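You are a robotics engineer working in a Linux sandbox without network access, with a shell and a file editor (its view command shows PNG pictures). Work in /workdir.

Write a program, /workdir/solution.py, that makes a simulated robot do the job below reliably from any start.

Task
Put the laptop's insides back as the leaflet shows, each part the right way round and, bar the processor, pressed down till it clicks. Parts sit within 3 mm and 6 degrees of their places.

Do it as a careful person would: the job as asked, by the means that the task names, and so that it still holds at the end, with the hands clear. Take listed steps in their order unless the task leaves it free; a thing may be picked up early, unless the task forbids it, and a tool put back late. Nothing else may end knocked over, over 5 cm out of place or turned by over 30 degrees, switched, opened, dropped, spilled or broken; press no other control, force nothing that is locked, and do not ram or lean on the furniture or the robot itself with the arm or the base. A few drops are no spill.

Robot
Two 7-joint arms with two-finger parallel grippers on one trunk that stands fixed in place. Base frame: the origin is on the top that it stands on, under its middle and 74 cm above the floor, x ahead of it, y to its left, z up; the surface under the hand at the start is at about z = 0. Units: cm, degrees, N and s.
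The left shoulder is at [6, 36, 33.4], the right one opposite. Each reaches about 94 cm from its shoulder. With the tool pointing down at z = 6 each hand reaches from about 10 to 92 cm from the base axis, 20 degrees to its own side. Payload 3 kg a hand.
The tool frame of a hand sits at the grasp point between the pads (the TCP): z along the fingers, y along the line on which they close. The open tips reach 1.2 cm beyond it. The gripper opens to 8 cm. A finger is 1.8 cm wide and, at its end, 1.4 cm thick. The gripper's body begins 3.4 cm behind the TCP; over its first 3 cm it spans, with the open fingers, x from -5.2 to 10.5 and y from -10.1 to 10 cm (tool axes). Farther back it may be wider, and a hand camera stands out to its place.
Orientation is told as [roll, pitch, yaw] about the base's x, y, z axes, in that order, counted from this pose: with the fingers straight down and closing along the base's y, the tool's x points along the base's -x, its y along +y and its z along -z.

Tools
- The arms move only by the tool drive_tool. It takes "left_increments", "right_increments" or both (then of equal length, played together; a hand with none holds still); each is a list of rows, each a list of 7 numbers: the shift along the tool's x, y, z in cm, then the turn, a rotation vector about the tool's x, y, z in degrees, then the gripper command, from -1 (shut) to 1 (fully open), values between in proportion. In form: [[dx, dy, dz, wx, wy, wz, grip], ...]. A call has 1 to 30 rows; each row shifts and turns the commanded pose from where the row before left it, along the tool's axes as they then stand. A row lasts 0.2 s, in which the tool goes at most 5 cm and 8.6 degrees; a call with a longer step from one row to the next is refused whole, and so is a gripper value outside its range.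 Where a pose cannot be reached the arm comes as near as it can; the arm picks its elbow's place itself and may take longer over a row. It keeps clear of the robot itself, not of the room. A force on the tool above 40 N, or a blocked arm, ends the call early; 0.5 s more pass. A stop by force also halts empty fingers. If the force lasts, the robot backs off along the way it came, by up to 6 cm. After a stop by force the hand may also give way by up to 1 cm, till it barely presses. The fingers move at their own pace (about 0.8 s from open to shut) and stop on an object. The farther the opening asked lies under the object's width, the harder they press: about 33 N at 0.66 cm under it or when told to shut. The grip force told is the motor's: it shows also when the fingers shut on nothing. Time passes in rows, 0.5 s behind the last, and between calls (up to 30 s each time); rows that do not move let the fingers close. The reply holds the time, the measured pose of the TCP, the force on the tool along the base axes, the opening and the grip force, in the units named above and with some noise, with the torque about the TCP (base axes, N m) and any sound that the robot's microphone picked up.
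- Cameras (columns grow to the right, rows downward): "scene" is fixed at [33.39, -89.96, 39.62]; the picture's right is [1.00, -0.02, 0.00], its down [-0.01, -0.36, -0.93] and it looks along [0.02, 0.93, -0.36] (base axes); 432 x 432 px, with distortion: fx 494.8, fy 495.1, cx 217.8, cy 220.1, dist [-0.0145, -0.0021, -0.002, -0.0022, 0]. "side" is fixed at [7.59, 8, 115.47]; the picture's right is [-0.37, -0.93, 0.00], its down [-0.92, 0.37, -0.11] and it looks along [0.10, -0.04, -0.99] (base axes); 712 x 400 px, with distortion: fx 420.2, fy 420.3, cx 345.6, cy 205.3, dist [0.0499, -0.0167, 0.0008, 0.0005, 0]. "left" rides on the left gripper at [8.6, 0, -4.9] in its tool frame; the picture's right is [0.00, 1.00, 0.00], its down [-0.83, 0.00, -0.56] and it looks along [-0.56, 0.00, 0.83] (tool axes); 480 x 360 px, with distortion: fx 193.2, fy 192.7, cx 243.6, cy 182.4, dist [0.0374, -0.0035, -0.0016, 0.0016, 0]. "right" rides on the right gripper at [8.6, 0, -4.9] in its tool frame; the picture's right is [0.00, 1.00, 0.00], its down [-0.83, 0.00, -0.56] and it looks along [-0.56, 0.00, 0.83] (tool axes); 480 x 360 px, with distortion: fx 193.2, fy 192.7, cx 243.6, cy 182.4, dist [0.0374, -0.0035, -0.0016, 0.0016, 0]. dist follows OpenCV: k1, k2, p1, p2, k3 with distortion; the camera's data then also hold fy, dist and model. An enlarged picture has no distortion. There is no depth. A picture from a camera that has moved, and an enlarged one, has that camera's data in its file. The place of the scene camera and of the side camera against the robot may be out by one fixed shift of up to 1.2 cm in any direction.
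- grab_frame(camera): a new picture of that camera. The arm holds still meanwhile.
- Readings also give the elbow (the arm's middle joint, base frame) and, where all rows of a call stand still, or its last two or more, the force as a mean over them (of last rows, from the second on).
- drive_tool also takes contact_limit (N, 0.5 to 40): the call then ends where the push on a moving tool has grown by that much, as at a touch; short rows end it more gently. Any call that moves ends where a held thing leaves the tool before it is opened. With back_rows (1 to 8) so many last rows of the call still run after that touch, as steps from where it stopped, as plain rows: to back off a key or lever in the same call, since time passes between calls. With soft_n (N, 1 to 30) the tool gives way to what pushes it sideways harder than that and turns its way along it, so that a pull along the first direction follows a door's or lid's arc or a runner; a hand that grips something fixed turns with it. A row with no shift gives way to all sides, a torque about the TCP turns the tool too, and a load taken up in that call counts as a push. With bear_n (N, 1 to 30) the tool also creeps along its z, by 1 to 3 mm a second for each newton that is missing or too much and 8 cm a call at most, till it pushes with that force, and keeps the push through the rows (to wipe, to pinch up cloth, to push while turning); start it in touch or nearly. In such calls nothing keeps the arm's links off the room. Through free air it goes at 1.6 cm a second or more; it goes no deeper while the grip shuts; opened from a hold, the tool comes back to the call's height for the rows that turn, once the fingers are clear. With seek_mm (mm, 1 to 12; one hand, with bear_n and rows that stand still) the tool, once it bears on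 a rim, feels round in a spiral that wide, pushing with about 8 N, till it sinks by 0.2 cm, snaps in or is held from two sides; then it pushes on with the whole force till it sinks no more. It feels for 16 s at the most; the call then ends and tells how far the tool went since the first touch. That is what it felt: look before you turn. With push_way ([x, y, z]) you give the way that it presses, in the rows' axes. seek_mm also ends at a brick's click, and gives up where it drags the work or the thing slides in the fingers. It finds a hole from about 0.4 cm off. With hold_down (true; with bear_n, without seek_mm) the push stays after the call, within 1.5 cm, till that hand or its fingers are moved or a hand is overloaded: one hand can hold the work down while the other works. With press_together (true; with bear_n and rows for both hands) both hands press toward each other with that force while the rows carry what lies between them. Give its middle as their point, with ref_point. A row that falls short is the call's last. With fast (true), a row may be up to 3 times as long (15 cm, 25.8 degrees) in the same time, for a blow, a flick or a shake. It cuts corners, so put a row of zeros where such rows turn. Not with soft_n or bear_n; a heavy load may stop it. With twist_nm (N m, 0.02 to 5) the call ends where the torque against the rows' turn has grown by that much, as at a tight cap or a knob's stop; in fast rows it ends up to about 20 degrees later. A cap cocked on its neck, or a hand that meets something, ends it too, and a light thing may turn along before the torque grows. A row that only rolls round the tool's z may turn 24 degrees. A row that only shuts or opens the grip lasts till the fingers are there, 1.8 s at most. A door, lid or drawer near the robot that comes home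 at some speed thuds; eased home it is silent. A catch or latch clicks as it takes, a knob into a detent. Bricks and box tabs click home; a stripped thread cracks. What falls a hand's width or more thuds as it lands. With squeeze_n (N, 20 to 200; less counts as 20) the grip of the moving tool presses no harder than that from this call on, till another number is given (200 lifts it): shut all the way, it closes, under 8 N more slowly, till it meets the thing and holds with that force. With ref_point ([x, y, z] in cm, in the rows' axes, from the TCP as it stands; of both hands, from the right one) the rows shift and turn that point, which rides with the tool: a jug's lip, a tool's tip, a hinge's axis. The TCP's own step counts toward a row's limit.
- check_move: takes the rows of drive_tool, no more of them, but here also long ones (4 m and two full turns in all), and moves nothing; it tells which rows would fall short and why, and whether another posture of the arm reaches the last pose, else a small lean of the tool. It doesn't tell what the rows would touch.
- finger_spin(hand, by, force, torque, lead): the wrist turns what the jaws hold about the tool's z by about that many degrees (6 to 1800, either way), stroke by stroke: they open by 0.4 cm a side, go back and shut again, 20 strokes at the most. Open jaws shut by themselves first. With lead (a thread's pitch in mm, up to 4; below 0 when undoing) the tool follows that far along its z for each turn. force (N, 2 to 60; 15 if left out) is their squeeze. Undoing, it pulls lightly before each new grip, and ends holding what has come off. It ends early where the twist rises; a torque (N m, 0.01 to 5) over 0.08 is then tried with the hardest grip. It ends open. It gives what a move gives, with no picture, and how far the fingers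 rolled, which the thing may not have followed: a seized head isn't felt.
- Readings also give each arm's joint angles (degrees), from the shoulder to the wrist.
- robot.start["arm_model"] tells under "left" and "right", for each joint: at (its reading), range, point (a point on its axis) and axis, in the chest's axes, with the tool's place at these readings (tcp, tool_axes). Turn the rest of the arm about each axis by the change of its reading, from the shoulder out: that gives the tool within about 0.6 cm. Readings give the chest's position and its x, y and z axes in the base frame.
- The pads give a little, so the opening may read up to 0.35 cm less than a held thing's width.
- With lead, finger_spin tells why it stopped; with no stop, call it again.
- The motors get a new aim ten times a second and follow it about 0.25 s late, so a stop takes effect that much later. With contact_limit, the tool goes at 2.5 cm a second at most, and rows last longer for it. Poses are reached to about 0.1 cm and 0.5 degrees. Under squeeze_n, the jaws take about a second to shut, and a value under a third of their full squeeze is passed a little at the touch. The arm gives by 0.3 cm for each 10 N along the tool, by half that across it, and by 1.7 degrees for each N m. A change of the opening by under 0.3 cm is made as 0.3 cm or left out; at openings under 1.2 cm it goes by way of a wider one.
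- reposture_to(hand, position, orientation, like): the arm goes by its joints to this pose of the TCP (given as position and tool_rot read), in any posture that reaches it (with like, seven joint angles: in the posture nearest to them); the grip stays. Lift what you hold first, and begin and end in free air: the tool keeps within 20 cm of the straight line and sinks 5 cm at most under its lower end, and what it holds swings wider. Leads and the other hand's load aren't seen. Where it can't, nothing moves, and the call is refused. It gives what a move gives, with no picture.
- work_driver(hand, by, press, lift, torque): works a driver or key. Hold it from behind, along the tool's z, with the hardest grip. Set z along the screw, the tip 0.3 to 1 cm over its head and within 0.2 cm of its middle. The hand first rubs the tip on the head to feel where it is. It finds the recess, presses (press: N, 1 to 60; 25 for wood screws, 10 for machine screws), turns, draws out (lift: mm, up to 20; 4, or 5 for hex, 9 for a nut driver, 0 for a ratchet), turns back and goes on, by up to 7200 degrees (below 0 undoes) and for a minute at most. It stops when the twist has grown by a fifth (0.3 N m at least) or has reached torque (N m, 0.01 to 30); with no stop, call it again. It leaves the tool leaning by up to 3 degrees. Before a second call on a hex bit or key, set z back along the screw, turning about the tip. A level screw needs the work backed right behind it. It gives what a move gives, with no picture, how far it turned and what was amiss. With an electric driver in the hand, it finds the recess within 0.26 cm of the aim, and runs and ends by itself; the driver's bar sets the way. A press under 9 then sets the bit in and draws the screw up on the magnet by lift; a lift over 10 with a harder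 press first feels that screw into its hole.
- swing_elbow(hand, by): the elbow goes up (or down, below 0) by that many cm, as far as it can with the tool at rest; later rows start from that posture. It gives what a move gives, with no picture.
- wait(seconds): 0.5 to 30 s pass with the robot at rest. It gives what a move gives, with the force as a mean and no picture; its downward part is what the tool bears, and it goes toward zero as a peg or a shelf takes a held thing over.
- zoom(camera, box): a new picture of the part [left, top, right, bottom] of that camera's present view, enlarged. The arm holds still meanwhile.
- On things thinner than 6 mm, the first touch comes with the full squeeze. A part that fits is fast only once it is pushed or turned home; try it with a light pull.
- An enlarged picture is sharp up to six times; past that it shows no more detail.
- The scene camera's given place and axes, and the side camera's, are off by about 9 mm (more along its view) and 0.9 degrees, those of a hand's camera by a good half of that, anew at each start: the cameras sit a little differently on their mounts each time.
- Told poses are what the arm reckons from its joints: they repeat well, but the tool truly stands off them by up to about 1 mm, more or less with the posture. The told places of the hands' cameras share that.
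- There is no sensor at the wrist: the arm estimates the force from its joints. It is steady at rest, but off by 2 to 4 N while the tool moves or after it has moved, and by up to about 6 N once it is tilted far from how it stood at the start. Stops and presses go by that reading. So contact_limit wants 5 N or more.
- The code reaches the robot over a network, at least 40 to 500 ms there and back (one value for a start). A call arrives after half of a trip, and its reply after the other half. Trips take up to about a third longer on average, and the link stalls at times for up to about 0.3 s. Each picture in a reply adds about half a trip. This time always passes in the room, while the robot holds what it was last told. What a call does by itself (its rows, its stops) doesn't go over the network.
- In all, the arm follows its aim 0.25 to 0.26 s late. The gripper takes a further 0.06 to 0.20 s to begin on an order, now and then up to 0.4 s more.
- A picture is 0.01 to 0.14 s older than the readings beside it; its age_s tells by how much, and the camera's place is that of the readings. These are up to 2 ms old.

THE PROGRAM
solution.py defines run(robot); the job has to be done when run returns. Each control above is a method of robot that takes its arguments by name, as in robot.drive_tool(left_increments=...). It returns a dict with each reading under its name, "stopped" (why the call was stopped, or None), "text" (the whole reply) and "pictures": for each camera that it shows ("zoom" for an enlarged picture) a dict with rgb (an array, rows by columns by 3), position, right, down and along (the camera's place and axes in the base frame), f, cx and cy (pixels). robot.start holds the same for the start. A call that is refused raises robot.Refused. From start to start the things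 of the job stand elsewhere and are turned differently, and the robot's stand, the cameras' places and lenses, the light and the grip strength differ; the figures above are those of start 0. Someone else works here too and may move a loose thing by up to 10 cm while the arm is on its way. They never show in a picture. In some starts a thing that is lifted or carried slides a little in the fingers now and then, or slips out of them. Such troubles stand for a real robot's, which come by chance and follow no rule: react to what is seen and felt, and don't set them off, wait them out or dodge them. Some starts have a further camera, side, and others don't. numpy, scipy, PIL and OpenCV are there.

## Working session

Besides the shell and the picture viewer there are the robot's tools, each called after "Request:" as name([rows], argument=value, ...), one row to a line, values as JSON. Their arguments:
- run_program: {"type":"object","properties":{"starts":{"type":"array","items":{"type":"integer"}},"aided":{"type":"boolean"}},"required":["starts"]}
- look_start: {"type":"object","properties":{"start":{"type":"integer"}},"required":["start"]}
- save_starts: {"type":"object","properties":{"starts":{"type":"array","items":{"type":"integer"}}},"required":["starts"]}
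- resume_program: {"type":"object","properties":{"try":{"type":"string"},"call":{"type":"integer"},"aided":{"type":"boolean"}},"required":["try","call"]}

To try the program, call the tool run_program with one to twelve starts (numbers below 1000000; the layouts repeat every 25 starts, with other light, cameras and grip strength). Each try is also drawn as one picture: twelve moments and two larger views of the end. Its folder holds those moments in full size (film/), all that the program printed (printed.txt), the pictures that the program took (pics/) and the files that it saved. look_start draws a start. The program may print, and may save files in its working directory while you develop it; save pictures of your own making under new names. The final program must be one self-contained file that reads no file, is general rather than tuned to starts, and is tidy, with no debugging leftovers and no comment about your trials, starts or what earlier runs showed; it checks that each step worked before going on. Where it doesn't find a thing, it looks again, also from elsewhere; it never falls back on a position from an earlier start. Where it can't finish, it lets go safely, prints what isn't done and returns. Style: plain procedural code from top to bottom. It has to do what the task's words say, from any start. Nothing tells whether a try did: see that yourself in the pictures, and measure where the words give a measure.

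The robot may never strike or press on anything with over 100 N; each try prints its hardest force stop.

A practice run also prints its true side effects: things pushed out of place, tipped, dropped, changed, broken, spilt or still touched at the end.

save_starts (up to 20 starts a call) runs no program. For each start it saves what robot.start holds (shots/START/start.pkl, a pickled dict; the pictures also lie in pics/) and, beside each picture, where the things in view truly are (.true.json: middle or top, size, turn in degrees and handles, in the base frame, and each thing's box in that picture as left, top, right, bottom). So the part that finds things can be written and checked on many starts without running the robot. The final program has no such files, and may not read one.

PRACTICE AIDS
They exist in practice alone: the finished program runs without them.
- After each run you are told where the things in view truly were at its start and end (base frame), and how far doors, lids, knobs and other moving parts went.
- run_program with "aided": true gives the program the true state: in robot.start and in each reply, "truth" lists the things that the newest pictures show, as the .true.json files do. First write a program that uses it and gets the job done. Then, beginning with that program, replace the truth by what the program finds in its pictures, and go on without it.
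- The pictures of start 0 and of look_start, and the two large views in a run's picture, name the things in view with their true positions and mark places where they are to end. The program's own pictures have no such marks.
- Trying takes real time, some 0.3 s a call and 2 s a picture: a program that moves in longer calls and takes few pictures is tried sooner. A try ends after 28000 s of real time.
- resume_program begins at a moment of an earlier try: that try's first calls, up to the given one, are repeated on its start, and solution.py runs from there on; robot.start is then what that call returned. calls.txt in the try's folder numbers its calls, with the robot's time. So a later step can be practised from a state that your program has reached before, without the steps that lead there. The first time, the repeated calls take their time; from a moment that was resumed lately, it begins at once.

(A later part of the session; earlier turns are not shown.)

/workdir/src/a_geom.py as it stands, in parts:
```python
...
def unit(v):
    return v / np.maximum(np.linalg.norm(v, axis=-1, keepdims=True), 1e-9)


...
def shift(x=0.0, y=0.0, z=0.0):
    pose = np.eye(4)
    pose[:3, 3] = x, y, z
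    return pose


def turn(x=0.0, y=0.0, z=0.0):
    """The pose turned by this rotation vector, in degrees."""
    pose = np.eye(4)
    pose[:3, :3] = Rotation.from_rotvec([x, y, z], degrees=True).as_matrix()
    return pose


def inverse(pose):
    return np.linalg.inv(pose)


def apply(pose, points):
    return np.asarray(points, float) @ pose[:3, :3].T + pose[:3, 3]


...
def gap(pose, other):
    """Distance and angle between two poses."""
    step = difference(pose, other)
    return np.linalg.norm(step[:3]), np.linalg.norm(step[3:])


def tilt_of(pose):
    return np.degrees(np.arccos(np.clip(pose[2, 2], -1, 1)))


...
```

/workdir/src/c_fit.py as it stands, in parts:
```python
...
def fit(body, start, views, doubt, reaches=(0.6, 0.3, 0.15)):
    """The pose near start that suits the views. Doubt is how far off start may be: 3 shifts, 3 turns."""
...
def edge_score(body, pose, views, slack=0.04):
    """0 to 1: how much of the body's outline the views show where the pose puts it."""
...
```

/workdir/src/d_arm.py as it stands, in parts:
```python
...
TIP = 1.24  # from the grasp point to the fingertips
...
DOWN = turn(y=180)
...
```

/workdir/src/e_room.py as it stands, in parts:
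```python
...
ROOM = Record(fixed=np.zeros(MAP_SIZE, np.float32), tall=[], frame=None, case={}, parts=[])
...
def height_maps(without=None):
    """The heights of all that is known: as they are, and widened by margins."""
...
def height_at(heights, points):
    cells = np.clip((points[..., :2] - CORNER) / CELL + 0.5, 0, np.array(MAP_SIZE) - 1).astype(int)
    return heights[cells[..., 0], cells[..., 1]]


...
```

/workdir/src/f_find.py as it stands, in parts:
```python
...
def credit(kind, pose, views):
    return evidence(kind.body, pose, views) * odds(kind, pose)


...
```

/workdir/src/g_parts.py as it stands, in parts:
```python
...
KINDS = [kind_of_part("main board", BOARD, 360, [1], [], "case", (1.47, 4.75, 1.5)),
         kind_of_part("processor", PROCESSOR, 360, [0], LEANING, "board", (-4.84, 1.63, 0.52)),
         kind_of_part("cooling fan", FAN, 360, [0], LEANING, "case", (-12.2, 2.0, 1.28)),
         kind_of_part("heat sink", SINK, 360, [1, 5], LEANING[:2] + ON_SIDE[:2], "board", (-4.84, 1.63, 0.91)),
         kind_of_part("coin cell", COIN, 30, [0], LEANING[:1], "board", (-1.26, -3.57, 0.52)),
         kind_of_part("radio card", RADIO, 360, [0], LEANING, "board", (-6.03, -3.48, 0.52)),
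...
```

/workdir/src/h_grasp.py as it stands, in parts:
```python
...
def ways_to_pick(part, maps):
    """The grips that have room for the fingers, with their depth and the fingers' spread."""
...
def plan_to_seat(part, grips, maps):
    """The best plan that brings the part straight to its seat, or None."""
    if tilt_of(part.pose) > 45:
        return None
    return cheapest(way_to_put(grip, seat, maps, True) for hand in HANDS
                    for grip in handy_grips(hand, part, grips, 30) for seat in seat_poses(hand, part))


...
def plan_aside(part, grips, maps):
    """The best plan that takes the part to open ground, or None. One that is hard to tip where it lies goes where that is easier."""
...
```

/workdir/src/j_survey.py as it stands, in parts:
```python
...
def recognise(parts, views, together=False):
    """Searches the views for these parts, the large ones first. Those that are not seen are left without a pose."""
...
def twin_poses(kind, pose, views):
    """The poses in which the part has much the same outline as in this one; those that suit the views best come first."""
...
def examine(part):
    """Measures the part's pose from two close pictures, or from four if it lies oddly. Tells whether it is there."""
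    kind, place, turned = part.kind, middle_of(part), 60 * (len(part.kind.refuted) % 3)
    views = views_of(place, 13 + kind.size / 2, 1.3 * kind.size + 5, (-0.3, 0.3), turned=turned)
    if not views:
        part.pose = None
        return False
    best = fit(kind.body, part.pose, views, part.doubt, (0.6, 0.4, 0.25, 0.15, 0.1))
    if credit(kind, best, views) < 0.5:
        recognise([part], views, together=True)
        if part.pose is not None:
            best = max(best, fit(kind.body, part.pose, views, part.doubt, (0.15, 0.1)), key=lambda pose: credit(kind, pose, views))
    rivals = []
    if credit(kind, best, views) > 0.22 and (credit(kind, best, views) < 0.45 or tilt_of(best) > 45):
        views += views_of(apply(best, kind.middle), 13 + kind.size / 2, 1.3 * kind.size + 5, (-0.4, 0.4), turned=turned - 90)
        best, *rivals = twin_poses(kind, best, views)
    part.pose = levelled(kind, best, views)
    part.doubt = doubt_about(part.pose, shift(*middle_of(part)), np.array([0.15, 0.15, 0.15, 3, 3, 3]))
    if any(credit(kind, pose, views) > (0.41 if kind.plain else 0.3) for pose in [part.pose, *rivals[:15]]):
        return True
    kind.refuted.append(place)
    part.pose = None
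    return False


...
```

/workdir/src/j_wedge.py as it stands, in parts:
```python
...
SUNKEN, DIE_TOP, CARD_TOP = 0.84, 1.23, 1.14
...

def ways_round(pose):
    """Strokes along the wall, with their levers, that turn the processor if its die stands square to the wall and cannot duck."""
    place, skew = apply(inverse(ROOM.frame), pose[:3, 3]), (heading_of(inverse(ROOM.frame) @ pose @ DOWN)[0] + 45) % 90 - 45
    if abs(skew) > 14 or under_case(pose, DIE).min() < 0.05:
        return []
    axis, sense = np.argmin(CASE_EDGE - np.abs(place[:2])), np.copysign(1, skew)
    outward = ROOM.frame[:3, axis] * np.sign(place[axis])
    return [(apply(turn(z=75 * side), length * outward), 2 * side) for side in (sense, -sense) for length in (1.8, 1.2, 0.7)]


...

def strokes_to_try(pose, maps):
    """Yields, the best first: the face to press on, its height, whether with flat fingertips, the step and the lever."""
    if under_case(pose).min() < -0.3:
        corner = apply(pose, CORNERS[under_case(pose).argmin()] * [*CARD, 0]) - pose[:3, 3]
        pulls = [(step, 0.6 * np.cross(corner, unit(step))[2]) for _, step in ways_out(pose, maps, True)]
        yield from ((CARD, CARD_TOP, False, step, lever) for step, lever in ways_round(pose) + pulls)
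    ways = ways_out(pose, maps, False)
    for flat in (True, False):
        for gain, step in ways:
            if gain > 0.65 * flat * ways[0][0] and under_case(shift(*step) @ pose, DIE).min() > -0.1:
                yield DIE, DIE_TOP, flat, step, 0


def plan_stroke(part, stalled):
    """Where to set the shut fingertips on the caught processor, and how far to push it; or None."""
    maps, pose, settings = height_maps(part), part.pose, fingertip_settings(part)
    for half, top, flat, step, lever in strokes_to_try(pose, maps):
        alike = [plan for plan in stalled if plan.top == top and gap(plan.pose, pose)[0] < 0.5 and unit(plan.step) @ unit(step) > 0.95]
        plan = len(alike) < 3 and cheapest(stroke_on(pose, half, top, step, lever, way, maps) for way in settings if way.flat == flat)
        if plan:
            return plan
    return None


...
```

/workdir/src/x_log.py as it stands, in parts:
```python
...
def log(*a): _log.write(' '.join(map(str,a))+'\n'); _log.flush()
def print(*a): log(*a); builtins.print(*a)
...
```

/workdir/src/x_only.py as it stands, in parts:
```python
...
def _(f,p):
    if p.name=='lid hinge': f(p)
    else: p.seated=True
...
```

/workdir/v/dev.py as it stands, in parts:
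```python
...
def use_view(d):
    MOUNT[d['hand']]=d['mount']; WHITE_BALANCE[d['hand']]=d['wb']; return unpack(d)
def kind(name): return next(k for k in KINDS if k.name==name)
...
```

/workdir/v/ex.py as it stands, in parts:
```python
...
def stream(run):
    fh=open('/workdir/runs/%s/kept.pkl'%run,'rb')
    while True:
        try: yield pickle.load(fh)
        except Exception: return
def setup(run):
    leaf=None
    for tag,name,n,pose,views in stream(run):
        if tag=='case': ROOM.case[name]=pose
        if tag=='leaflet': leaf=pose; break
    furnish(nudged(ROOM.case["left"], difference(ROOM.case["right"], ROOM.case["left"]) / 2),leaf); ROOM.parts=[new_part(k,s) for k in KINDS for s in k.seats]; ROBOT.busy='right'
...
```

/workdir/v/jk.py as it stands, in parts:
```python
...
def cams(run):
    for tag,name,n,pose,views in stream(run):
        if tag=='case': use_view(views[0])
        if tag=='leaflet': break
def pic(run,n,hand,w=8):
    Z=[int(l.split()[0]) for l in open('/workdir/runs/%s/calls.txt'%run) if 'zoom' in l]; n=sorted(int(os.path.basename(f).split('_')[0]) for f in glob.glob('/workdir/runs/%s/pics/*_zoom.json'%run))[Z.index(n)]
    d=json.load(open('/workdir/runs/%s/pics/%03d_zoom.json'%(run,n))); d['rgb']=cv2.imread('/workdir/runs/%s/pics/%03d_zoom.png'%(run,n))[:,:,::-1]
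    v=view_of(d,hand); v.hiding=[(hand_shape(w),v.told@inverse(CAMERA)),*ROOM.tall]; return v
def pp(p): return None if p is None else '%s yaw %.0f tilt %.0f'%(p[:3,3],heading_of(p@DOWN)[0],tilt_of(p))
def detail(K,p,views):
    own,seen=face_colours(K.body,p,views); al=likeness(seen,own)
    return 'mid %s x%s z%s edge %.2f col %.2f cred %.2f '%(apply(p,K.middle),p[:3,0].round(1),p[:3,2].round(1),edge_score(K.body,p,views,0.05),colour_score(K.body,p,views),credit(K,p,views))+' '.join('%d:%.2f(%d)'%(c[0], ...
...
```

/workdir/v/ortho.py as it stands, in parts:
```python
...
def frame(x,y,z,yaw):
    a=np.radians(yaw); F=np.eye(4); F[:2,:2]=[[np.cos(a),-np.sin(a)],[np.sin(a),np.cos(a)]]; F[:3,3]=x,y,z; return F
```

```bash
cd /workdir && export OMP_NUM_THREADS=1 OPENBLAS_NUM_THREADS=1; cat > /tmp/k1.py <<'E'
exec(open('/workdir/v/jk.py').read().split('\nif __na'+'me__')[0])
K=kind('lid hinge')
def zooms(run,n,c):
    Z=[int(l.split()[0]) for l in open('/workdir/runs/%s/calls.txt'%run) if 'zoom' in l]
    return [z for z in Z if z<=n][-c:]
run='041_start522'; setup(run); cams(run)
recs={n:(pose,views) for tag,name,n,pose,views in stream(run) if tag=='examine' and 'hinge' in name}
for n,c in ((597,4),(673,2),(766,2),(894,2),(504,2)):
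    views=[pic(run,z,'right') for z in zooms(run,n,c)]
    p=recs[n][0] if n!=597 else shift(28.55,-40.79,0.77)@turn(z=-70)@turn(x=107)@shift(*-K.middle)
    if n==597:
        q=max([fit(K.body,shift(28.55,-40.79,0.77)@turn(z=y)@turn(x=107)@shift(*-K.middle),views,[.2,.2,.2,5,5,5],(0.4,0.25,0.15,0.1)) for y in (-70,110)],key=lambda p:edge_score(K.body,p,views,0.05)); p=q
        print('2v',detail(K,p,views[:2]))
    print(n,'e %.2f'%edge_score(K.body,p,views),detail(K,p,views))
    for q in twin_poses(K,p,views)[:2]: print('    ',detail(K,q,views))
run='041_start520'; setup(run); cams(run)
for tag,name,n,pose,vs in stream(run):
    if tag=='examine' and 'hinge' in name and n in (2127,2161,2186,2199,2250,2264,2299,2338):
        views=[use_view(d) for d in vs]
        print(n,detail(K,pose,views))
        for q in twin_poses(K,pose,views)[:1]: print('    ',detail(K,q,views))
E
time python3 /tmp/k1.py
```

```text
2v mid [ 28.63 -40.76   0.72] x[ 0.4 -0.9 -0. ] z[-0.9 -0.3 -0.3] edge 0.44 col 0.91 cred 0.34 215:0.91(1041)
597 e 0.42 mid [ 28.63 -40.76   0.72] x[ 0.4 -0.9 -0. ] z[-0.9 -0.3 -0.3] edge 0.46 col 0.89 cred 0.35 215:0.88(2118)
     mid [ 28.63 -40.76   0.74] x[ 0.4 -0.9 -0. ] z[-0.9 -0.3 -0.3] edge 0.45 col 0.89 cred 0.34 215:0.88(2107)
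     mid [ 28.59 -40.76   0.81] x[-0.4  0.9  0. ] z[-0.9 -0.3 -0.3] edge 0.44 col 0.90 cred 0.34 215:0.89(2079)
673 e 0.54 mid [ 39.84 -44.36   1.34] x[1. 0. 0.] z[-0.  -0.2  1. ] edge 0.55 col 0.90 cred 0.49 215:0.88(977)
     mid [ 39.84 -44.35   1.36] x[-1. -0. -0.] z[-0.  -0.2  1. ] edge 0.56 col 0.91 cred 0.50 215:0.90(998)
     mid [ 39.84 -44.36   1.34] x[-1. -0. -0.] z[-0.  -0.2  1. ] edge 0.56 col 0.89 cred 0.49 215:0.88(992)
766 e 0.49 mid [29.81 -3.21  1.5 ] x[ 1. -0. -0.] z[0.  0.2 1. ] edge 0.51 col 1.00 cred 0.50 215:0.99(1099)
     mid [29.65 -3.21  1.48] x[-1. -0.  0.] z[0.  0.2 1. ] edge 0.51 col 1.01 cred 0.52 215:1.00(1098)
     mid [29.66 -3.2   1.47] x[ 1.  0. -0.] z[0.  0.2 1. ] edge 0.51 col 1.01 cred 0.51 215:1.00(1087)
894 e 0.47 mid [ 29.43 -28.74   1.55] x[1. 0. 0.] z[-0.  -0.2  1. ] edge 0.48 col 1.00 cred 0.48 215:0.99(1125)
     mid [ 29.63 -28.74   1.55] x[1. 0. 0.] z[-0.  -0.2  1. ] edge 0.50 col 1.01 cred 0.50 215:0.99(1113)
     mid [ 29.63 -28.74   1.55] x[ 1.  0. -0.] z[ 0.  -0.2  1. ] edge 0.49 col 1.00 cred 0.49 215:1.00(1095)
504 e 0.69 mid [ 55.77 -41.1    0.62] x[-0.5  0.9  0. ] z[ 0. -0.  1.] edge 0.73 col 1.01 cred 0.73 215:1.00(1121)
     mid [ 55.78 -41.1    0.57] x[-0.5  0.9  0. ] z[ 0. -0.  1.] edge 0.74 col 1.01 cred 0.75 215:1.00(1128)
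     mid [ 55.78 -41.1    0.57] x[ 0.5 -0.9 -0. ] z[ 0. -0.  1.] edge 0.74 col 1.01 cred 0.74 215:1.00(1106)
2127 mid [ 27.89 -46.47   0.82] x[ 0.6  0.8 -0. ] z[ 0. -0.  1.] edge 0.66 col 1.01 cred 0.67 215:1.00(1129)
     mid [ 27.89 -46.48   0.69] x[0.6 0.8 0. ] z[-0.  0.  1.] edge 0.73 col 1.01 cred 0.74 215:1.00(1130)
2161 mid [ 40.52 -28.78   1.81] x[0.2 1.  0. ] z[-0. -0.  1.] edge 0.72 col 1.01 cred 0.73 215:1.00(1119)
     mid [ 40.52 -28.78   1.82] x[0.2 1.  0. ] z[-0. -0.  1.] edge 0.72 col 1.01 cred 0.73 215:1.00(1124)
2186 mid [45.9  -3.39  2.07] x[-0.  1. -0.] z[-0.  0.  1.] edge 0.78 col 1.01 cred 0.79 215:1.00(1111)
     mid [45.9  -3.39  2.07] x[-0.  1.  0.] z[-0. -0.  1.] edge 0.78 col 1.00 cred 0.78 215:1.00(1112)
2199 mid [ 11.19 -55.05   0.62] x[ 1.   0.2 -0. ] z[ 0. -0.  1.] edge 0.60 col 1.01 cred 0.61 215:1.00(1114)
     mid [ 11.23 -55.02   0.42] x[-1.  -0.2  0. ] z[-0.  0.  1.] edge 0.67 col 1.01 cred 0.68 215:1.00(1123)
2250 mid [ 31.59 -61.3    1.03] x[ 0.5 -0.8 -0.3] z[ 0.3 -0.2  1. ] edge 0.49 col 1.01 cred 0.49 215:1.00(1045)
     mid [ 31.44 -61.33   0.6 ] x[ 0.5 -0.9  0. ] z[-0.1 -0.1 -1. ] edge 0.73 col 1.01 cred 0.63 215:1.00(1049)
2264 mid [ 29.52 -60.1    1.39] x[ 0.4 -0.9 -0.3] z[ 0.3 -0.2  0.9] edge 0.51 col 1.01 cred 0.52 215:1.00(1133)
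     mid [ 29.39 -59.93   0.62] x[ 0.5 -0.9 -0.1] z[ 0.   0.1 -1. ] edge 0.74 col 1.01 cred 0.64 215:1.00(1147)
2299 mid [ 28.61 -60.22   1.3 ] x[-0.6  0.8  0.1] z[ 0. -0.  1.] edge 0.53 col 1.01 cred 0.54 215:1.00(1120)
     mid [ 28.6  -60.18   0.51] x[-0.6  0.8 -0. ] z[ 0.1 -0.  -1. ] edge 0.73 col 1.01 cred 0.62 215:1.00(1171)
2338 mid [ 45.95 -28.9    2.7 ] x[-0.  1.  0.] z[-0. -0.  1.] edge 0.61 col 1.01 cred 0.62 215:1.00(1110)
     mid [ 45.96 -28.88   1.92] x[ 0. -1. -0.] z[ 0.  0. -1.] edge 0.83 col 1.00 cred 0.70 215:0.99(1152)
real	0m51.176s
user	0m50.178s
sys	0m0.210s
```

```bash
cd /workdir && export OMP_NUM_THREADS=1 OPENBLAS_NUM_THREADS=1; cat > /tmp/k2.py <<'E'
exec(open('/workdir/v/jk.py').read().split('\nif __na'+'me__')[0])
import re
K=kind('lid hinge'); print([k.name for k in KINDS if k.plain])
def zooms(run,n,c):
    Z=[int(l.split()[0]) for l in open('/workdir/runs/%s/calls.txt'%run) if 'zoom' in l]
    return [z for z in Z if z<=n][-c:]
run='041_start522'; setup(run); cams(run)
L=open('runs/%s/log.txt'%run).read().splitlines()
for a,b in zip(L,L[1:]):
    m=re.match(r'\s+recognise \[(\d+) \d+s\] 2 views cpu \d+ \[(.*)\] yaw (-?\d+) tilt (\d+)',a); m2=re.match(r'\s+examine \[(\d+) \d+s\] lid hinge (\w+) False',b)
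    if m and m2 and int(m2[1])-int(m[1])>=6:
        views=[pic(run,z,m2[2]) for z in zooms(run,int(m2[1]),4)]
        part=ROOM.parts[8]; recognise([part],views[:2],True)
        if part.pose is None: print(m2[1],None); continue
        R=twin_poses(K,part.pose,views); part.pose=None; p=R[0]; c=[credit(K,q,views) for q in R[:16]]
        pts=apply(p,K.points); g=height_at(ROOM.fixed,pts)
        print(m2[1],'max %.2f'%max(c),detail(K,p,views)[:100],'clear %.2f'%(pts[:,2]-g).min(),'ground %.1f %.1f'%(g.min(),g.max()),flush=True)
E
time timeout 280 python3 /tmp/k2.py
```

```text
['coin cell', 'lid hinge']
548 max 0.35 mid [43.53  2.14  0.39] x[1. 0. 0.] z[-0. -0.  1.] edge 0.35 col 1.01 cred 0.35 215:1.00(2224) clear -0.34 ground 0.0 0.2
563 max 0.25 mid [45.73 -8.05  1.41] x[-1.  -0.   0.1] z[0.1 0.3 1. ] edge 0.26 col 0.95 cred 0.25 215:0.95(1597) clear -1.27 ground 1.2 1.7
577 max 0.17 mid [42.32 15.72  1.62] x[0. 1. 0.] z[ 0.2 -0.   1. ] edge 0.18 col 0.93 cred 0.16 215:0.92(1925) clear -0.02 ground 0.8 0.8
597 max 0.35 mid [ 28.64 -40.76   0.74] x[-0.4  0.9  0. ] z[-0.9 -0.3 -0.3] edge 0.45 col 0.90 cred 0.34 215:0.88 clear -0.07 ground 0.2 0.2
609 max 0.38 mid [34.27  2.21  0.13] x[-1. -0. -0.] z[ 0.   0.2 -1. ] edge 0.44 col 1.01 cred 0.38 215:1.00(2037) clear -0.52 ground 0.0 0.2
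709 max 0.23 mid [ 39.39 -42.58   1.13] x[ 1. -0. -0.] z[ 0.  -0.2  1. ] edge 0.26 col 0.86 cred 0.22 215:0.85(22 clear -0.40 ground 0.2 0.8
724 max 0.22 mid [ 38.49 -42.59   1.  ] x[ 1. -0. -0.] z[ 0.  -0.2  1. ] edge 0.25 col 0.86 cred 0.22 215:0.85(22 clear -0.54 ground 0.2 0.8
736 max 0.19 mid [ 45.66 -43.19   1.28] x[-0. -1.  0.] z[-0.2  0.   1. ] edge 0.21 col 0.90 cred 0.19 215:0.89(15 clear -0.29 ground 0.2 0.8
748 max 0.36 mid [31.02  2.19  0.5 ] x[-1.  0. -0.] z[-0.   0.1  1. ] edge 0.36 col 1.00 cred 0.36 215:0.99(1557) clear -0.40 ground 0.0 0.2
760 max 0.40 mid [ 38.41 -34.01   0.67] x[-1. -0. -0.] z[-0.  -0.2  1. ] edge 0.40 col 1.01 cred 0.40 215:1.00(10 clear -0.73 ground 0.0 0.9
809 max 0.40 mid [29.76 -3.19  1.57] x[ 1. -0.  0.] z[-0.   0.1  1. ] edge 0.40 col 1.00 cred 0.40 215:0.99(2205) clear -0.39 ground 1.2 1.3
824 max 0.30 mid [ 29.67 -12.42   1.24] x[-1.  -0.   0.1] z[ 0.1 -0.2  1. ] edge 0.30 col 0.98 cred 0.29 215:0.96 clear -0.86 ground 1.2 1.7
1004 max 0.38 mid [ 29.84 -28.55   1.62] x[ 1. -0. -0.] z[0.  0.3 1. ] edge 0.38 col 0.99 cred 0.38 215:0.98(2185) clear -0.38 ground 1.2 1.3
1019 max 0.39 mid [ 39.37 -37.39   1.54] x[-1.   0.   0.1] z[0.1 0.5 0.9] edge 0.40 col 0.98 cred 0.39 215:0.96(21 clear -0.28 ground 0.2 0.8
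1031 max 0.37 mid [ 42.37 -33.99   0.61] x[-1. -0.  0.] z[0.  0.2 1. ] edge 0.36 col 1.01 cred 0.37 215:1.00(2205) clear -0.13 ground 0.0 0.2
1043 max 0.38 mid [46.88  2.17  0.34] x[-1.  -0.   0.1] z[ 0.1 -0.   1. ] edge 0.37 col 1.01 cred 0.38 215:1.00(11 clear -0.65 ground 0.0 0.2
1055 max 0.36 mid [ 31.09 -33.85  -0.04] x[-1.  0. -0.] z[ 0.   0.5 -0.9] edge 0.43 col 1.00 cred 0.36 215:0.99(20 clear -0.61 ground 0.0 0.2
1125 max 0.23 mid [ 39.6  -59.43   0.36] x[-1.  0.  0.] z[0.  0.1 1. ] edge 0.22 col 1.01 cred 0.23 215:1.00(1797) clear -0.54 ground 0.0 0.2
1138 max 0.26 mid [ 45.9  -29.12   1.4 ] x[ 0.   1.  -0.1] z[0.2 0.1 1. ] edge 0.34 col 0.76 cred 0.26 215:0.75(21 clear -0.92 ground 1.2 1.7
1150 max 0.21 mid [ 22.76 -51.64   0.88] x[ 0.  -1.   0.1] z[-0.   0.1  1. ] edge 0.24 col 0.86 cred 0.21 215:0.85 clear -0.23 ground 0.0 0.8
1162 max 0.38 mid [ 36.36 -33.97   0.43] x[-1. -0. -0.] z[ 0. -0. -1.] edge 0.44 col 1.01 cred 0.38 215:0.99(2300) clear -0.20 ground 0.0 0.0
1174 max 0.35 mid [ 42.57 -16.97   2.89] x[ 1.   0.  -0.2] z[0.2 0.3 0.9] edge 0.35 col 0.96 cred 0.34 215:0.95(21 clear 0.56 ground 1.2 1.5
1242 max 0.28 mid [ 30.42 -12.43   1.27] x[-1. -0. -0.] z[ 0.  -1.   0.1] edge 0.33 col 0.98 cred 0.28 215:0.97(17 clear -0.70 ground 1.2 1.3
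1254 max 0.59 mid [45.78 -3.47  1.97] x[ 0.  1. -0.] z[-0.  0.  1.] edge 0.60 col 0.98 cred 0.59 215:0.97(2018) clear -0.32 ground 1.2 1.7
1268 max 0.40 mid [ 28.59 -40.75   0.71] x[ 0.4 -0.9  0. ] z[-0.9 -0.3 -0.3] edge 0.48 col 0.98 cred 0.40 215:0.97 clear -0.12 ground 0.2 0.2
1280 max 0.23 mid [ 47.67 -58.48   0.79] x[-0.5  0.9  0. ] z[ 0.2  0.1 -1. ] edge 0.34 col 0.77 cred 0.23 215:0.77 clear -0.02 ground 0.0 0.2
real	4m40.017s
user	4m32.764s
sys	0m1.330s
```

```bash
cd /workdir && for r in runs/04[01]_start5{01,03,05,08,09,33,58,15,19,20} runs/038_start41[279] runs/037*; do [ -f $r/log.txt ] && { echo -n "$r: "; grep -E "sunken .* 3 " $r/log.txt | sed -E 's/.* 3 \[ *([-0-9.]+) +([-0-9.]+) *\] yaw ([0-9]+)/\1 \2 \3/' | awk '{x=$1<0?-$1:$1; y=$2<0?-$2:$2; d=(16-x<11-y)?16-x:11-y; s=($3+45)%90-45; if(d<1.7&&d>0.2) printf "%.2f/%d ", d, s}'; echo; }; done 2>/dev/null
```

```text
runs/040_start501: 1.57/0 1.20/3 1.03/18 0.82/18 0.66/18 0.48/21 0.25/21 
runs/040_start503: 1.21/3 0.99/18 0.83/18 0.54/21 0.30/24 
runs/040_start505: 1.57/-21 1.21/-21 1.03/-24 0.80/-24 0.56/-27 0.39/-27 
runs/040_start508: 1.49/-36 1.15/-36 0.79/-36 0.40/-36 
runs/040_start509: 1.27/-36 0.84/-36 0.48/-36 
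runs/041_start533: 1.52/-30 1.25/-30 0.97/-27 0.69/-30 0.47/-33 0.37/-33 
runs/041_start558: 1.21/-24 0.83/-27 0.45/-27 
runs/041_start515: 1.38/-42 1.01/-45 0.57/-45 0.33/-45 
runs/041_start519: 1.56/-30 1.38/-30 1.16/-30 0.81/-30 0.64/-30 0.40/-33 0.40/-30 
runs/041_start520: 1.47/6 1.25/6 1.15/15 0.86/15 0.73/15 0.57/18 0.36/18 
runs/038_start412: 
runs/037_start401: 1.32/0 0.98/0 0.96/15 0.73/15 0.41/18 
runs/037_start405: 1.66/-18 1.00/-21 0.62/-24 0.30/-24 
runs/037_start411: 
runs/037_start413: 
runs/037_start414: 
runs/037_start415: 1.32/42 1.10/42 0.88/42 0.45/42 
runs/037_start418: 
runs/037_start419: 1.54/-33 1.18/-33 0.86/-30 0.43/-33 
runs/037_start420: 1.67/6 1.33/9 1.15/18 0.90/18 0.68/21 0.35/21 
runs/037_start421: 
```

```bash
cd /workdir && export OMP_NUM_THREADS=1 OPENBLAS_NUM_THREADS=1; diff -rq src old/src_1535; python3 - <<'E'
import sys; sys.path.insert(0,'v'); from ed import *
sub('j_survey.py','''    rivals = []
    if credit(kind, best, views) > 0.22 and (credit(kind, best, views) < 0.45 or tilt_of(best) > 45):
''','''    rivals, sure = [], 0.67 if part.name == "lid hinge" else 0.45  # a hinge has the same outline when upside down
    if credit(kind, best, views) > 0.22 and (credit(kind, best, views) < sure or tilt_of(best) > 45):
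''')
sub('j_survey.py','''    if any(credit(kind, pose, views) > (0.41 if kind.plain else 0.3) for pose in [part.pose, *rivals[:15]]):
''','''    on_its_side = abs(part.pose[2, 2]) < 0.6  # then chrome mirrors the ground, and its edges are faint
    if any(credit(kind, pose, views) > (0.41 if kind.plain and not on_its_side else 0.3) for pose in [part.pose, *rivals[:15]]):
''')
sub('j_wedge.py','''def ways_round(pose):
    """Strokes along the wall, with their levers, that turn the processor if its die stands square to the wall and cannot duck."""
''','''def ways_round(pose, stalls):
    """Strokes along the wall, with their levers, that turn the processor if its die stands too square to the wall to duck."""
''')
sub('j_wedge.py','if abs(skew) > 14 or','if abs(skew) > min(14 + 2.5 * stalls, 28) or')
sub('j_wedge.py','def strokes_to_try(pose, maps):','def strokes_to_try(pose, maps, stalls):')
sub('j_wedge.py','ways_round(pose) + pulls','ways_round(pose, stalls) + pulls')
sub('j_wedge.py','''    for half, top, flat, step, lever in strokes_to_try(pose, maps):
        alike = [plan for plan in stalled if plan.top == top and gap(plan.pose, pose)[0] < 0.5 and unit(plan.step) @ unit(step) > 0.95]
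''','''    stalled = [plan for plan in stalled if gap(plan.pose, pose)[0] < 0.5]
    for half, top, flat, step, lever in strokes_to_try(pose, maps, sum(plan.top == CARD_TOP for plan in stalled)):
        alike = [plan for plan in stalled if plan.top == top and unit(plan.step) @ unit(step) > 0.95]
''')
E
diff -r old/src_1535 src; grep -n -B1 -A8 "^def tries" src/*.py; grep -n "PATIENCE =" src/*.py; cat v/build
```

```text
diff -r old/src_1535/j_survey.py src/j_survey.py
158,159c158,159
<     rivals = []
<     if credit(kind, best, views) > 0.22 and (credit(kind, best, views) < 0.45 or tilt_of(best) > 45):
---
>     rivals, sure = [], 0.67 if part.name == "lid hinge" else 0.45  # a hinge has the same outline when upside down
>     if credit(kind, best, views) > 0.22 and (credit(kind, best, views) < sure or tilt_of(best) > 45):
164c164,165
<     if any(credit(kind, pose, views) > (0.41 if kind.plain else 0.3) for pose in [part.pose, *rivals[:15]]):
---
>     on_its_side = abs(part.pose[2, 2]) < 0.6  # then chrome mirrors the ground, and its edges are faint
>     if any(credit(kind, pose, views) > (0.41 if kind.plain and not on_its_side else 0.3) for pose in [part.pose, *rivals[:15]]):
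diff -r old/src_1535/j_wedge.py src/j_wedge.py
97,98c97,98
< def ways_round(pose):
<     """Strokes along the wall, with their levers, that turn the processor if its die stands square to the wall and cannot duck."""
---
> def ways_round(pose, stalls):
>     """Strokes along the wall, with their levers, that turn the processor if its die stands too square to the wall to duck."""
100c100
<     if abs(skew) > 14 or under_case(pose, DIE).min() < 0.05:
---
>     if abs(skew) > min(14 + 2.5 * stalls, 28) or under_case(pose, DIE).min() < 0.05:
123c123
< def strokes_to_try(pose, maps):
---
> def strokes_to_try(pose, maps, stalls):
128c128
<         yield from ((CARD, CARD_TOP, False, step, lever) for step, lever in ways_round(pose) + pulls)
---
>         yield from ((CARD, CARD_TOP, False, step, lever) for step, lever in ways_round(pose, stalls) + pulls)
139,140c139,141
<     for half, top, flat, step, lever in strokes_to_try(pose, maps):
<         alike = [plan for plan in stalled if plan.top == top and gap(plan.pose, pose)[0] < 0.5 and unit(plan.step) @ unit(step) > 0.95]
---
>     stalled = [plan for plan in stalled if gap(plan.pose, pose)[0] < 0.5]
>     for half, top, flat, step, lever in strokes_to_try(pose, maps, sum(plan.top == CARD_TOP for plan in stalled)):
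>         alike = [plan for plan in stalled if plan.top == top and unit(plan.step) @ unit(step) > 0.95]
src/d_arm.py-28-
src/d_arm.py:29:def tries(count):
src/d_arm.py-30-    """Counts off the tries at a step, for as long as there is time."""
src/d_arm.py-31-    return (number for number in range(count) if ROBOT.now["time_s"] < PATIENCE)
src/d_arm.py-32-
src/d_arm.py-33-
src/d_arm.py-34-def tool_pose(hand):
src/d_arm.py-35-    pose = shift(*ROBOT.now[hand + "_position"])
src/d_arm.py-36-    pose[:3, :3] = Rotation.from_euler("xyz", ROBOT.now[hand + "_tool_rot"], degrees=True).as_matrix()
src/d_arm.py-37-    return pose @ DOWN
src/d_arm.py:9:PATIENCE = 10000  # seconds, after which no new try is begun
#!/bin/bash
# v/build [experiment]  -> solution.py
cd /workdir
python3 - "$@" <<'P'
import sys,glob
fs=sorted(glob.glob('src/[a-w]_*.py'))+['src/x_%s.py'%a for a in sys.argv[1:]]
open('solution.py','w').write('\n\n'.join(open(f).read() for f in fs))
P
python3 -c "import ast;ast.parse(open('solution.py').read())"
```

```bash
cd /workdir && cat src/h_grasp.py | sed -n 1,400p | grep -n -A48 "^def plan_aside"; cat /tmp/h3.py | head -30
```

```text
185:def plan_aside(part, grips, maps):
186-    """The best plan that takes the part to open ground, or None. One that is hard to tip where it lies goes where that is easier."""
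187-    direct = plan_to_tip(part, grips, maps)
188-    if tilt_of(part.pose) < 45 or (direct and direct.cost < 5):
189-        return direct
190-    plans = plans_to_rest(part, grips, maps, max(ON_SIDE + UPSIDE_DOWN, key=lambda rest: rest[2, :3] @ part.pose[2, :3]))[:14]
191-    for plan in plans:
192-        moved = Record(**{**vars(part), "pose": plan.goal})
193-        then = plan_to_tip(moved, ways_to_pick(moved, maps), maps)
194-        plan.cost += then.cost + 1 if then else 30
195-    return cheapest([direct, *plans])
196-
197-
198-def on_tip_edge(pitch, roll=0):
199-    """The tool's pose when the lowest edge of its shut fingertips is at the origin."""
200-    return turn(x=roll) @ turn(y=pitch) @ DOWN @ shift(0.75 * np.sign(pitch), 1.2 * np.sign(roll), -TIP)
201-
202-
203-def room_for_tips(tool, maps):
204-    return min(room_below(maps.sharp, tool, finger_points(0)), room_below(maps.wide, tool, PALM_POINTS))
205-
206-
207-def ways_to_touch(part, maps, rolls):
208-    """Poses in which the shut fingertips rest on top of the part, the handiest first."""
209-    corners = apply(part.pose, part.kind.body.solids[part.kind.handles[0]][0])
210-    middle = np.r_[corners.mean(0)[:2], corners[:, 2].max()]
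211-    reaches = (corners[::len(corners) // 4] - middle) * [1, 1, 0]
212-    spots = [middle] + [middle + max(0.55, 1 - 0.8 / np.linalg.norm(reach)) * reach for reach in reaches]
213-    choices = []
214-    for spot, yaw, pitch, roll in product(spots, range(0, 360, 15), (8, 20, -20, -27, 33, 46, 55), rolls):
215-        tool = shift(*spot) @ turn(z=yaw) @ on_tip_edge(pitch, roll)
216-        cost = (abs(pitch) + abs(roll)) / 40 + np.linalg.norm(spot - middle) / 3
217-        if room_for_tips(tool, maps) > 0.1:
218-            choices += [Record(hand=hand, tool=tool, cost=cost + strain_at(hand, tool) + worn(part, hand, tool)) for hand in HANDS]
219-    return sorted((choice for choice in choices if np.isfinite(choice.cost)), key=lambda choice: choice.cost)
220-
221-
222-def plan_to_slide(part, maps):
223-    """The best plan that slides the part under the fingertips to where it can be gripped, or None."""
224-    touches = (ways_to_touch(part, maps, [0]) or ways_to_touch(part, maps, [12, -12, 22, -22]))[:12]
225-    least = min(0, room_below(maps.plain, part.pose, part.kind.points))
226-    for bump, distance in product((0.08, 0.3), (5, 9, 3, 12, 15, 19, 23, 28)):
227-        plans = []
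228-        for angle in range(0, 360, 30):
229-            path = [shift(*apply(turn(z=angle), [length, 0, 0])) for length in range(1, distance + 1)]
230-            if any(room_below(maps.plain, step @ part.pose, part.kind.points) < least - bump for step in path):
231-                continue
232-            touch = next((touch for touch in touches if all(
233-                room_for_tips(step @ touch.tool, maps) > 0.1 and posture(touch.hand, step @ touch.tool) for step in path[::-2])), None)
exec(open('/workdir/v/jk.py').read().split("\nif __na"+"me__")[0])
ims=[]
run='040_start503'; setup(run)
for tag,name,n,pose,views in stream(run):
    if tag=='inspect': ims+=[np.ascontiguousarray(d['rgb'][::-1,::-1,::-1]) for d in views[:2]]
run='040_start508'; setup(run); ROBOT.now={}
for tag,name,n,pose,views in stream(run):
    if tag=='examine' and n==1608: P=pose; V=views
    if tag=='leaflet': L=pose
print(L[:3,3],P)
ims+=[overlay(KINDS[1].body,P,use_view(d),1.0) for d in V]; tile(ims,2,'/tmp/a.png')
b=ROOM.parts[0]; b.pose=seat_poses('left',b)[0]; b.seated=True
p=ROOM.parts[1]; p.pose=P
maps=height_maps(p); G=ways_to_pick(p,maps); print(len(G))
for g in G:
    t=p.pose@tool_on(g,g.depth); print('w %.1f'%g.width,g.frame[:3,3],g.pitch,'d %.2f'%g.depth,'cost %.1f'%g.cost,heading_of(t),strain_at('right',t),strain_at('left',t))
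T=ways_to_touch(p,maps,[0]); print(len(T))
for t in T[:12]: print(t.hand,heading_of(t.tool),t.cost,t.tool[:3,3])
print(room_below(maps.plain,P,p.kind.points))
```

```bash
cd /workdir && export OMP_NUM_THREADS=1 OPENBLAS_NUM_THREADS=1; v/build; cat > /tmp/k3.py <<'E'
exec(open('/workdir/v/jk.py').read().split('\nif __na'+'me__')[0])
import time
run='041_start516'; setup(run)
p=ROOM.parts[1]
tool_pose=lambda h: shift(42,-33,8)@turn(z=90)@DOWN
for x,y,yaw,n in ((14.79,5.17,72,1),(14.79,5.17,72,2),(14.86,5.28,69,3),(14.6,4.5,63,0)):
    p.pose=shift(*apply(ROOM.frame,[x,y,SUNKEN]))@turn(z=yaw)
    st=[Record(top=CARD_TOP,pose=p.pose,step=apply(turn(z=-90),[0.77,0.21,0]))]*n
    pl=plan_stroke(p,st); print(x,y,yaw,n,pl and (pl.hand,(pl.step@ROOM.frame[:3,:3])[:2],apply(inverse(ROOM.frame),pl.tool[:3,3]+TIP*pl.tool[:3,2]),pl.cost),flush=True)
run='041_start520'; setup(run); K=kind('lid hinge'); p=ROOM.parts[9]; print(p.name)
for mid,yaw,x in (((29.39,-59.93,0.62),-62,180),((45.96,-28.88,1.92),90,180),((28.63,-40.76,0.76),-70,107)):
    p.pose=shift(*mid)@turn(z=yaw)@turn(x=x)@shift(*-K.middle)
    for i in range(4):
        t=time.time(); maps=height_maps(p); G=ways_to_pick(p,maps); a=plan_to_seat(p,G,maps)
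        if a and a.cost<=7: print('  seat',a.cost); break
        a=plan_aside(p,G,maps); print(' ',len(G),a and (a.hand,pp(a.goal),'w %.1f pitch %d cost %.1f'%(a.grip.width,a.grip.pitch,a.cost)),'%.0fs'%(time.time()-t),flush=True)
        if not a: break
        p.pose=a.goal
    print('--')
E
time timeout 150 python3 /tmp/k3.py
```

```text
14.79 5.17 72 1 ('right', array([0.8, 0. ]), array([17.13,  5.87,  1.24]), np.float64(1.729961545239009))
14.79 5.17 72 2 ('right', array([ 0.47, -1.74]), array([17.13,  5.87,  1.24]), np.float64(2.693552601977392))
14.86 5.28 69 3 ('right', array([ 0.47, -1.74]), array([17.2 ,  5.88,  1.24]), np.float64(2.646841346800339))
14.6 4.5 63 0 ('right', array([0.8, 0. ]), array([17.14,  5.1 ,  1.24]), np.float64(2.0193234012698342))
lid hinge
  109 ('right', '[ 44.44 -56.04   1.22] yaw -90 tilt 135', 'w 3.2 pitch 0 cost 3.5') 1s
  8 ('right', '[ 46.   -56.64   0.99] yaw 180 tilt 105', 'w 3.2 pitch 35 cost 1.9') 1s
  12 ('right', '[ 46.24 -55.8    0.58] yaw -45 tilt 33', 'w 3.2 pitch -12 cost 5.7') 8s
  seat 0.27014880039265665
--
  100 ('right', '[ 44.44 -56.04   1.22] yaw -90 tilt 135', 'w 3.2 pitch 0 cost 2.6') 1s
  8 ('right', '[ 46.   -56.64   0.99] yaw 180 tilt 105', 'w 3.2 pitch 35 cost 1.9') 1s
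  12 ('right', '[ 46.24 -55.8    0.58] yaw -45 tilt 33', 'w 3.2 pitch -12 cost 5.7') 8s
  seat 0.27014880039265665
--
  8 ('right', '[ 44.44 -55.59   0.9 ] yaw -45 tilt 90', 'w 3.2 pitch 45 cost 9.1') 7s
  14 ('right', '[ 46.24 -55.8    0.58] yaw -45 tilt 33', 'w 3.2 pitch -12 cost 4.6') 1s
  seat 0.27014880039265665
--
real	0m32.839s
user	0m30.840s
sys	0m0.383s
```

```bash
cd /workdir && v/build && cp -r src old/src_1732 && cp solution.py old/solution_1732.py && grep -nE "open\(|pickle|truth|log\(" solution.py; python3 -c "import solution; print('imports ok')"; wc -l solution.py
```

```text
282:    light_off = np.abs(np.log((light + 20) / (own_light + 20))[..., 0] + 0.1)
354:    level = np.log(profile + 25)
357:    slant = np.linalg.norm(np.log(taps[2] + 25) - np.log(taps[0] + 25), axis=-1)[:, 3:-3] * stride / max(stride, 1.2)
363:    expected = np.log(colours[:, 1] + 25) - np.log(colours[:, 0] + 25)
461:    return float(np.exp(np.average([np.log(group.mean() + 0.01) for group in groups],
930:            level = np.log(flat.rgb + 25)
1821:        level, weight = np.log(colours + 25), np.float32(seen & (np.abs(ground - 1.2) < 0.02))[..., None]
imports ok
2154 solution.py
```

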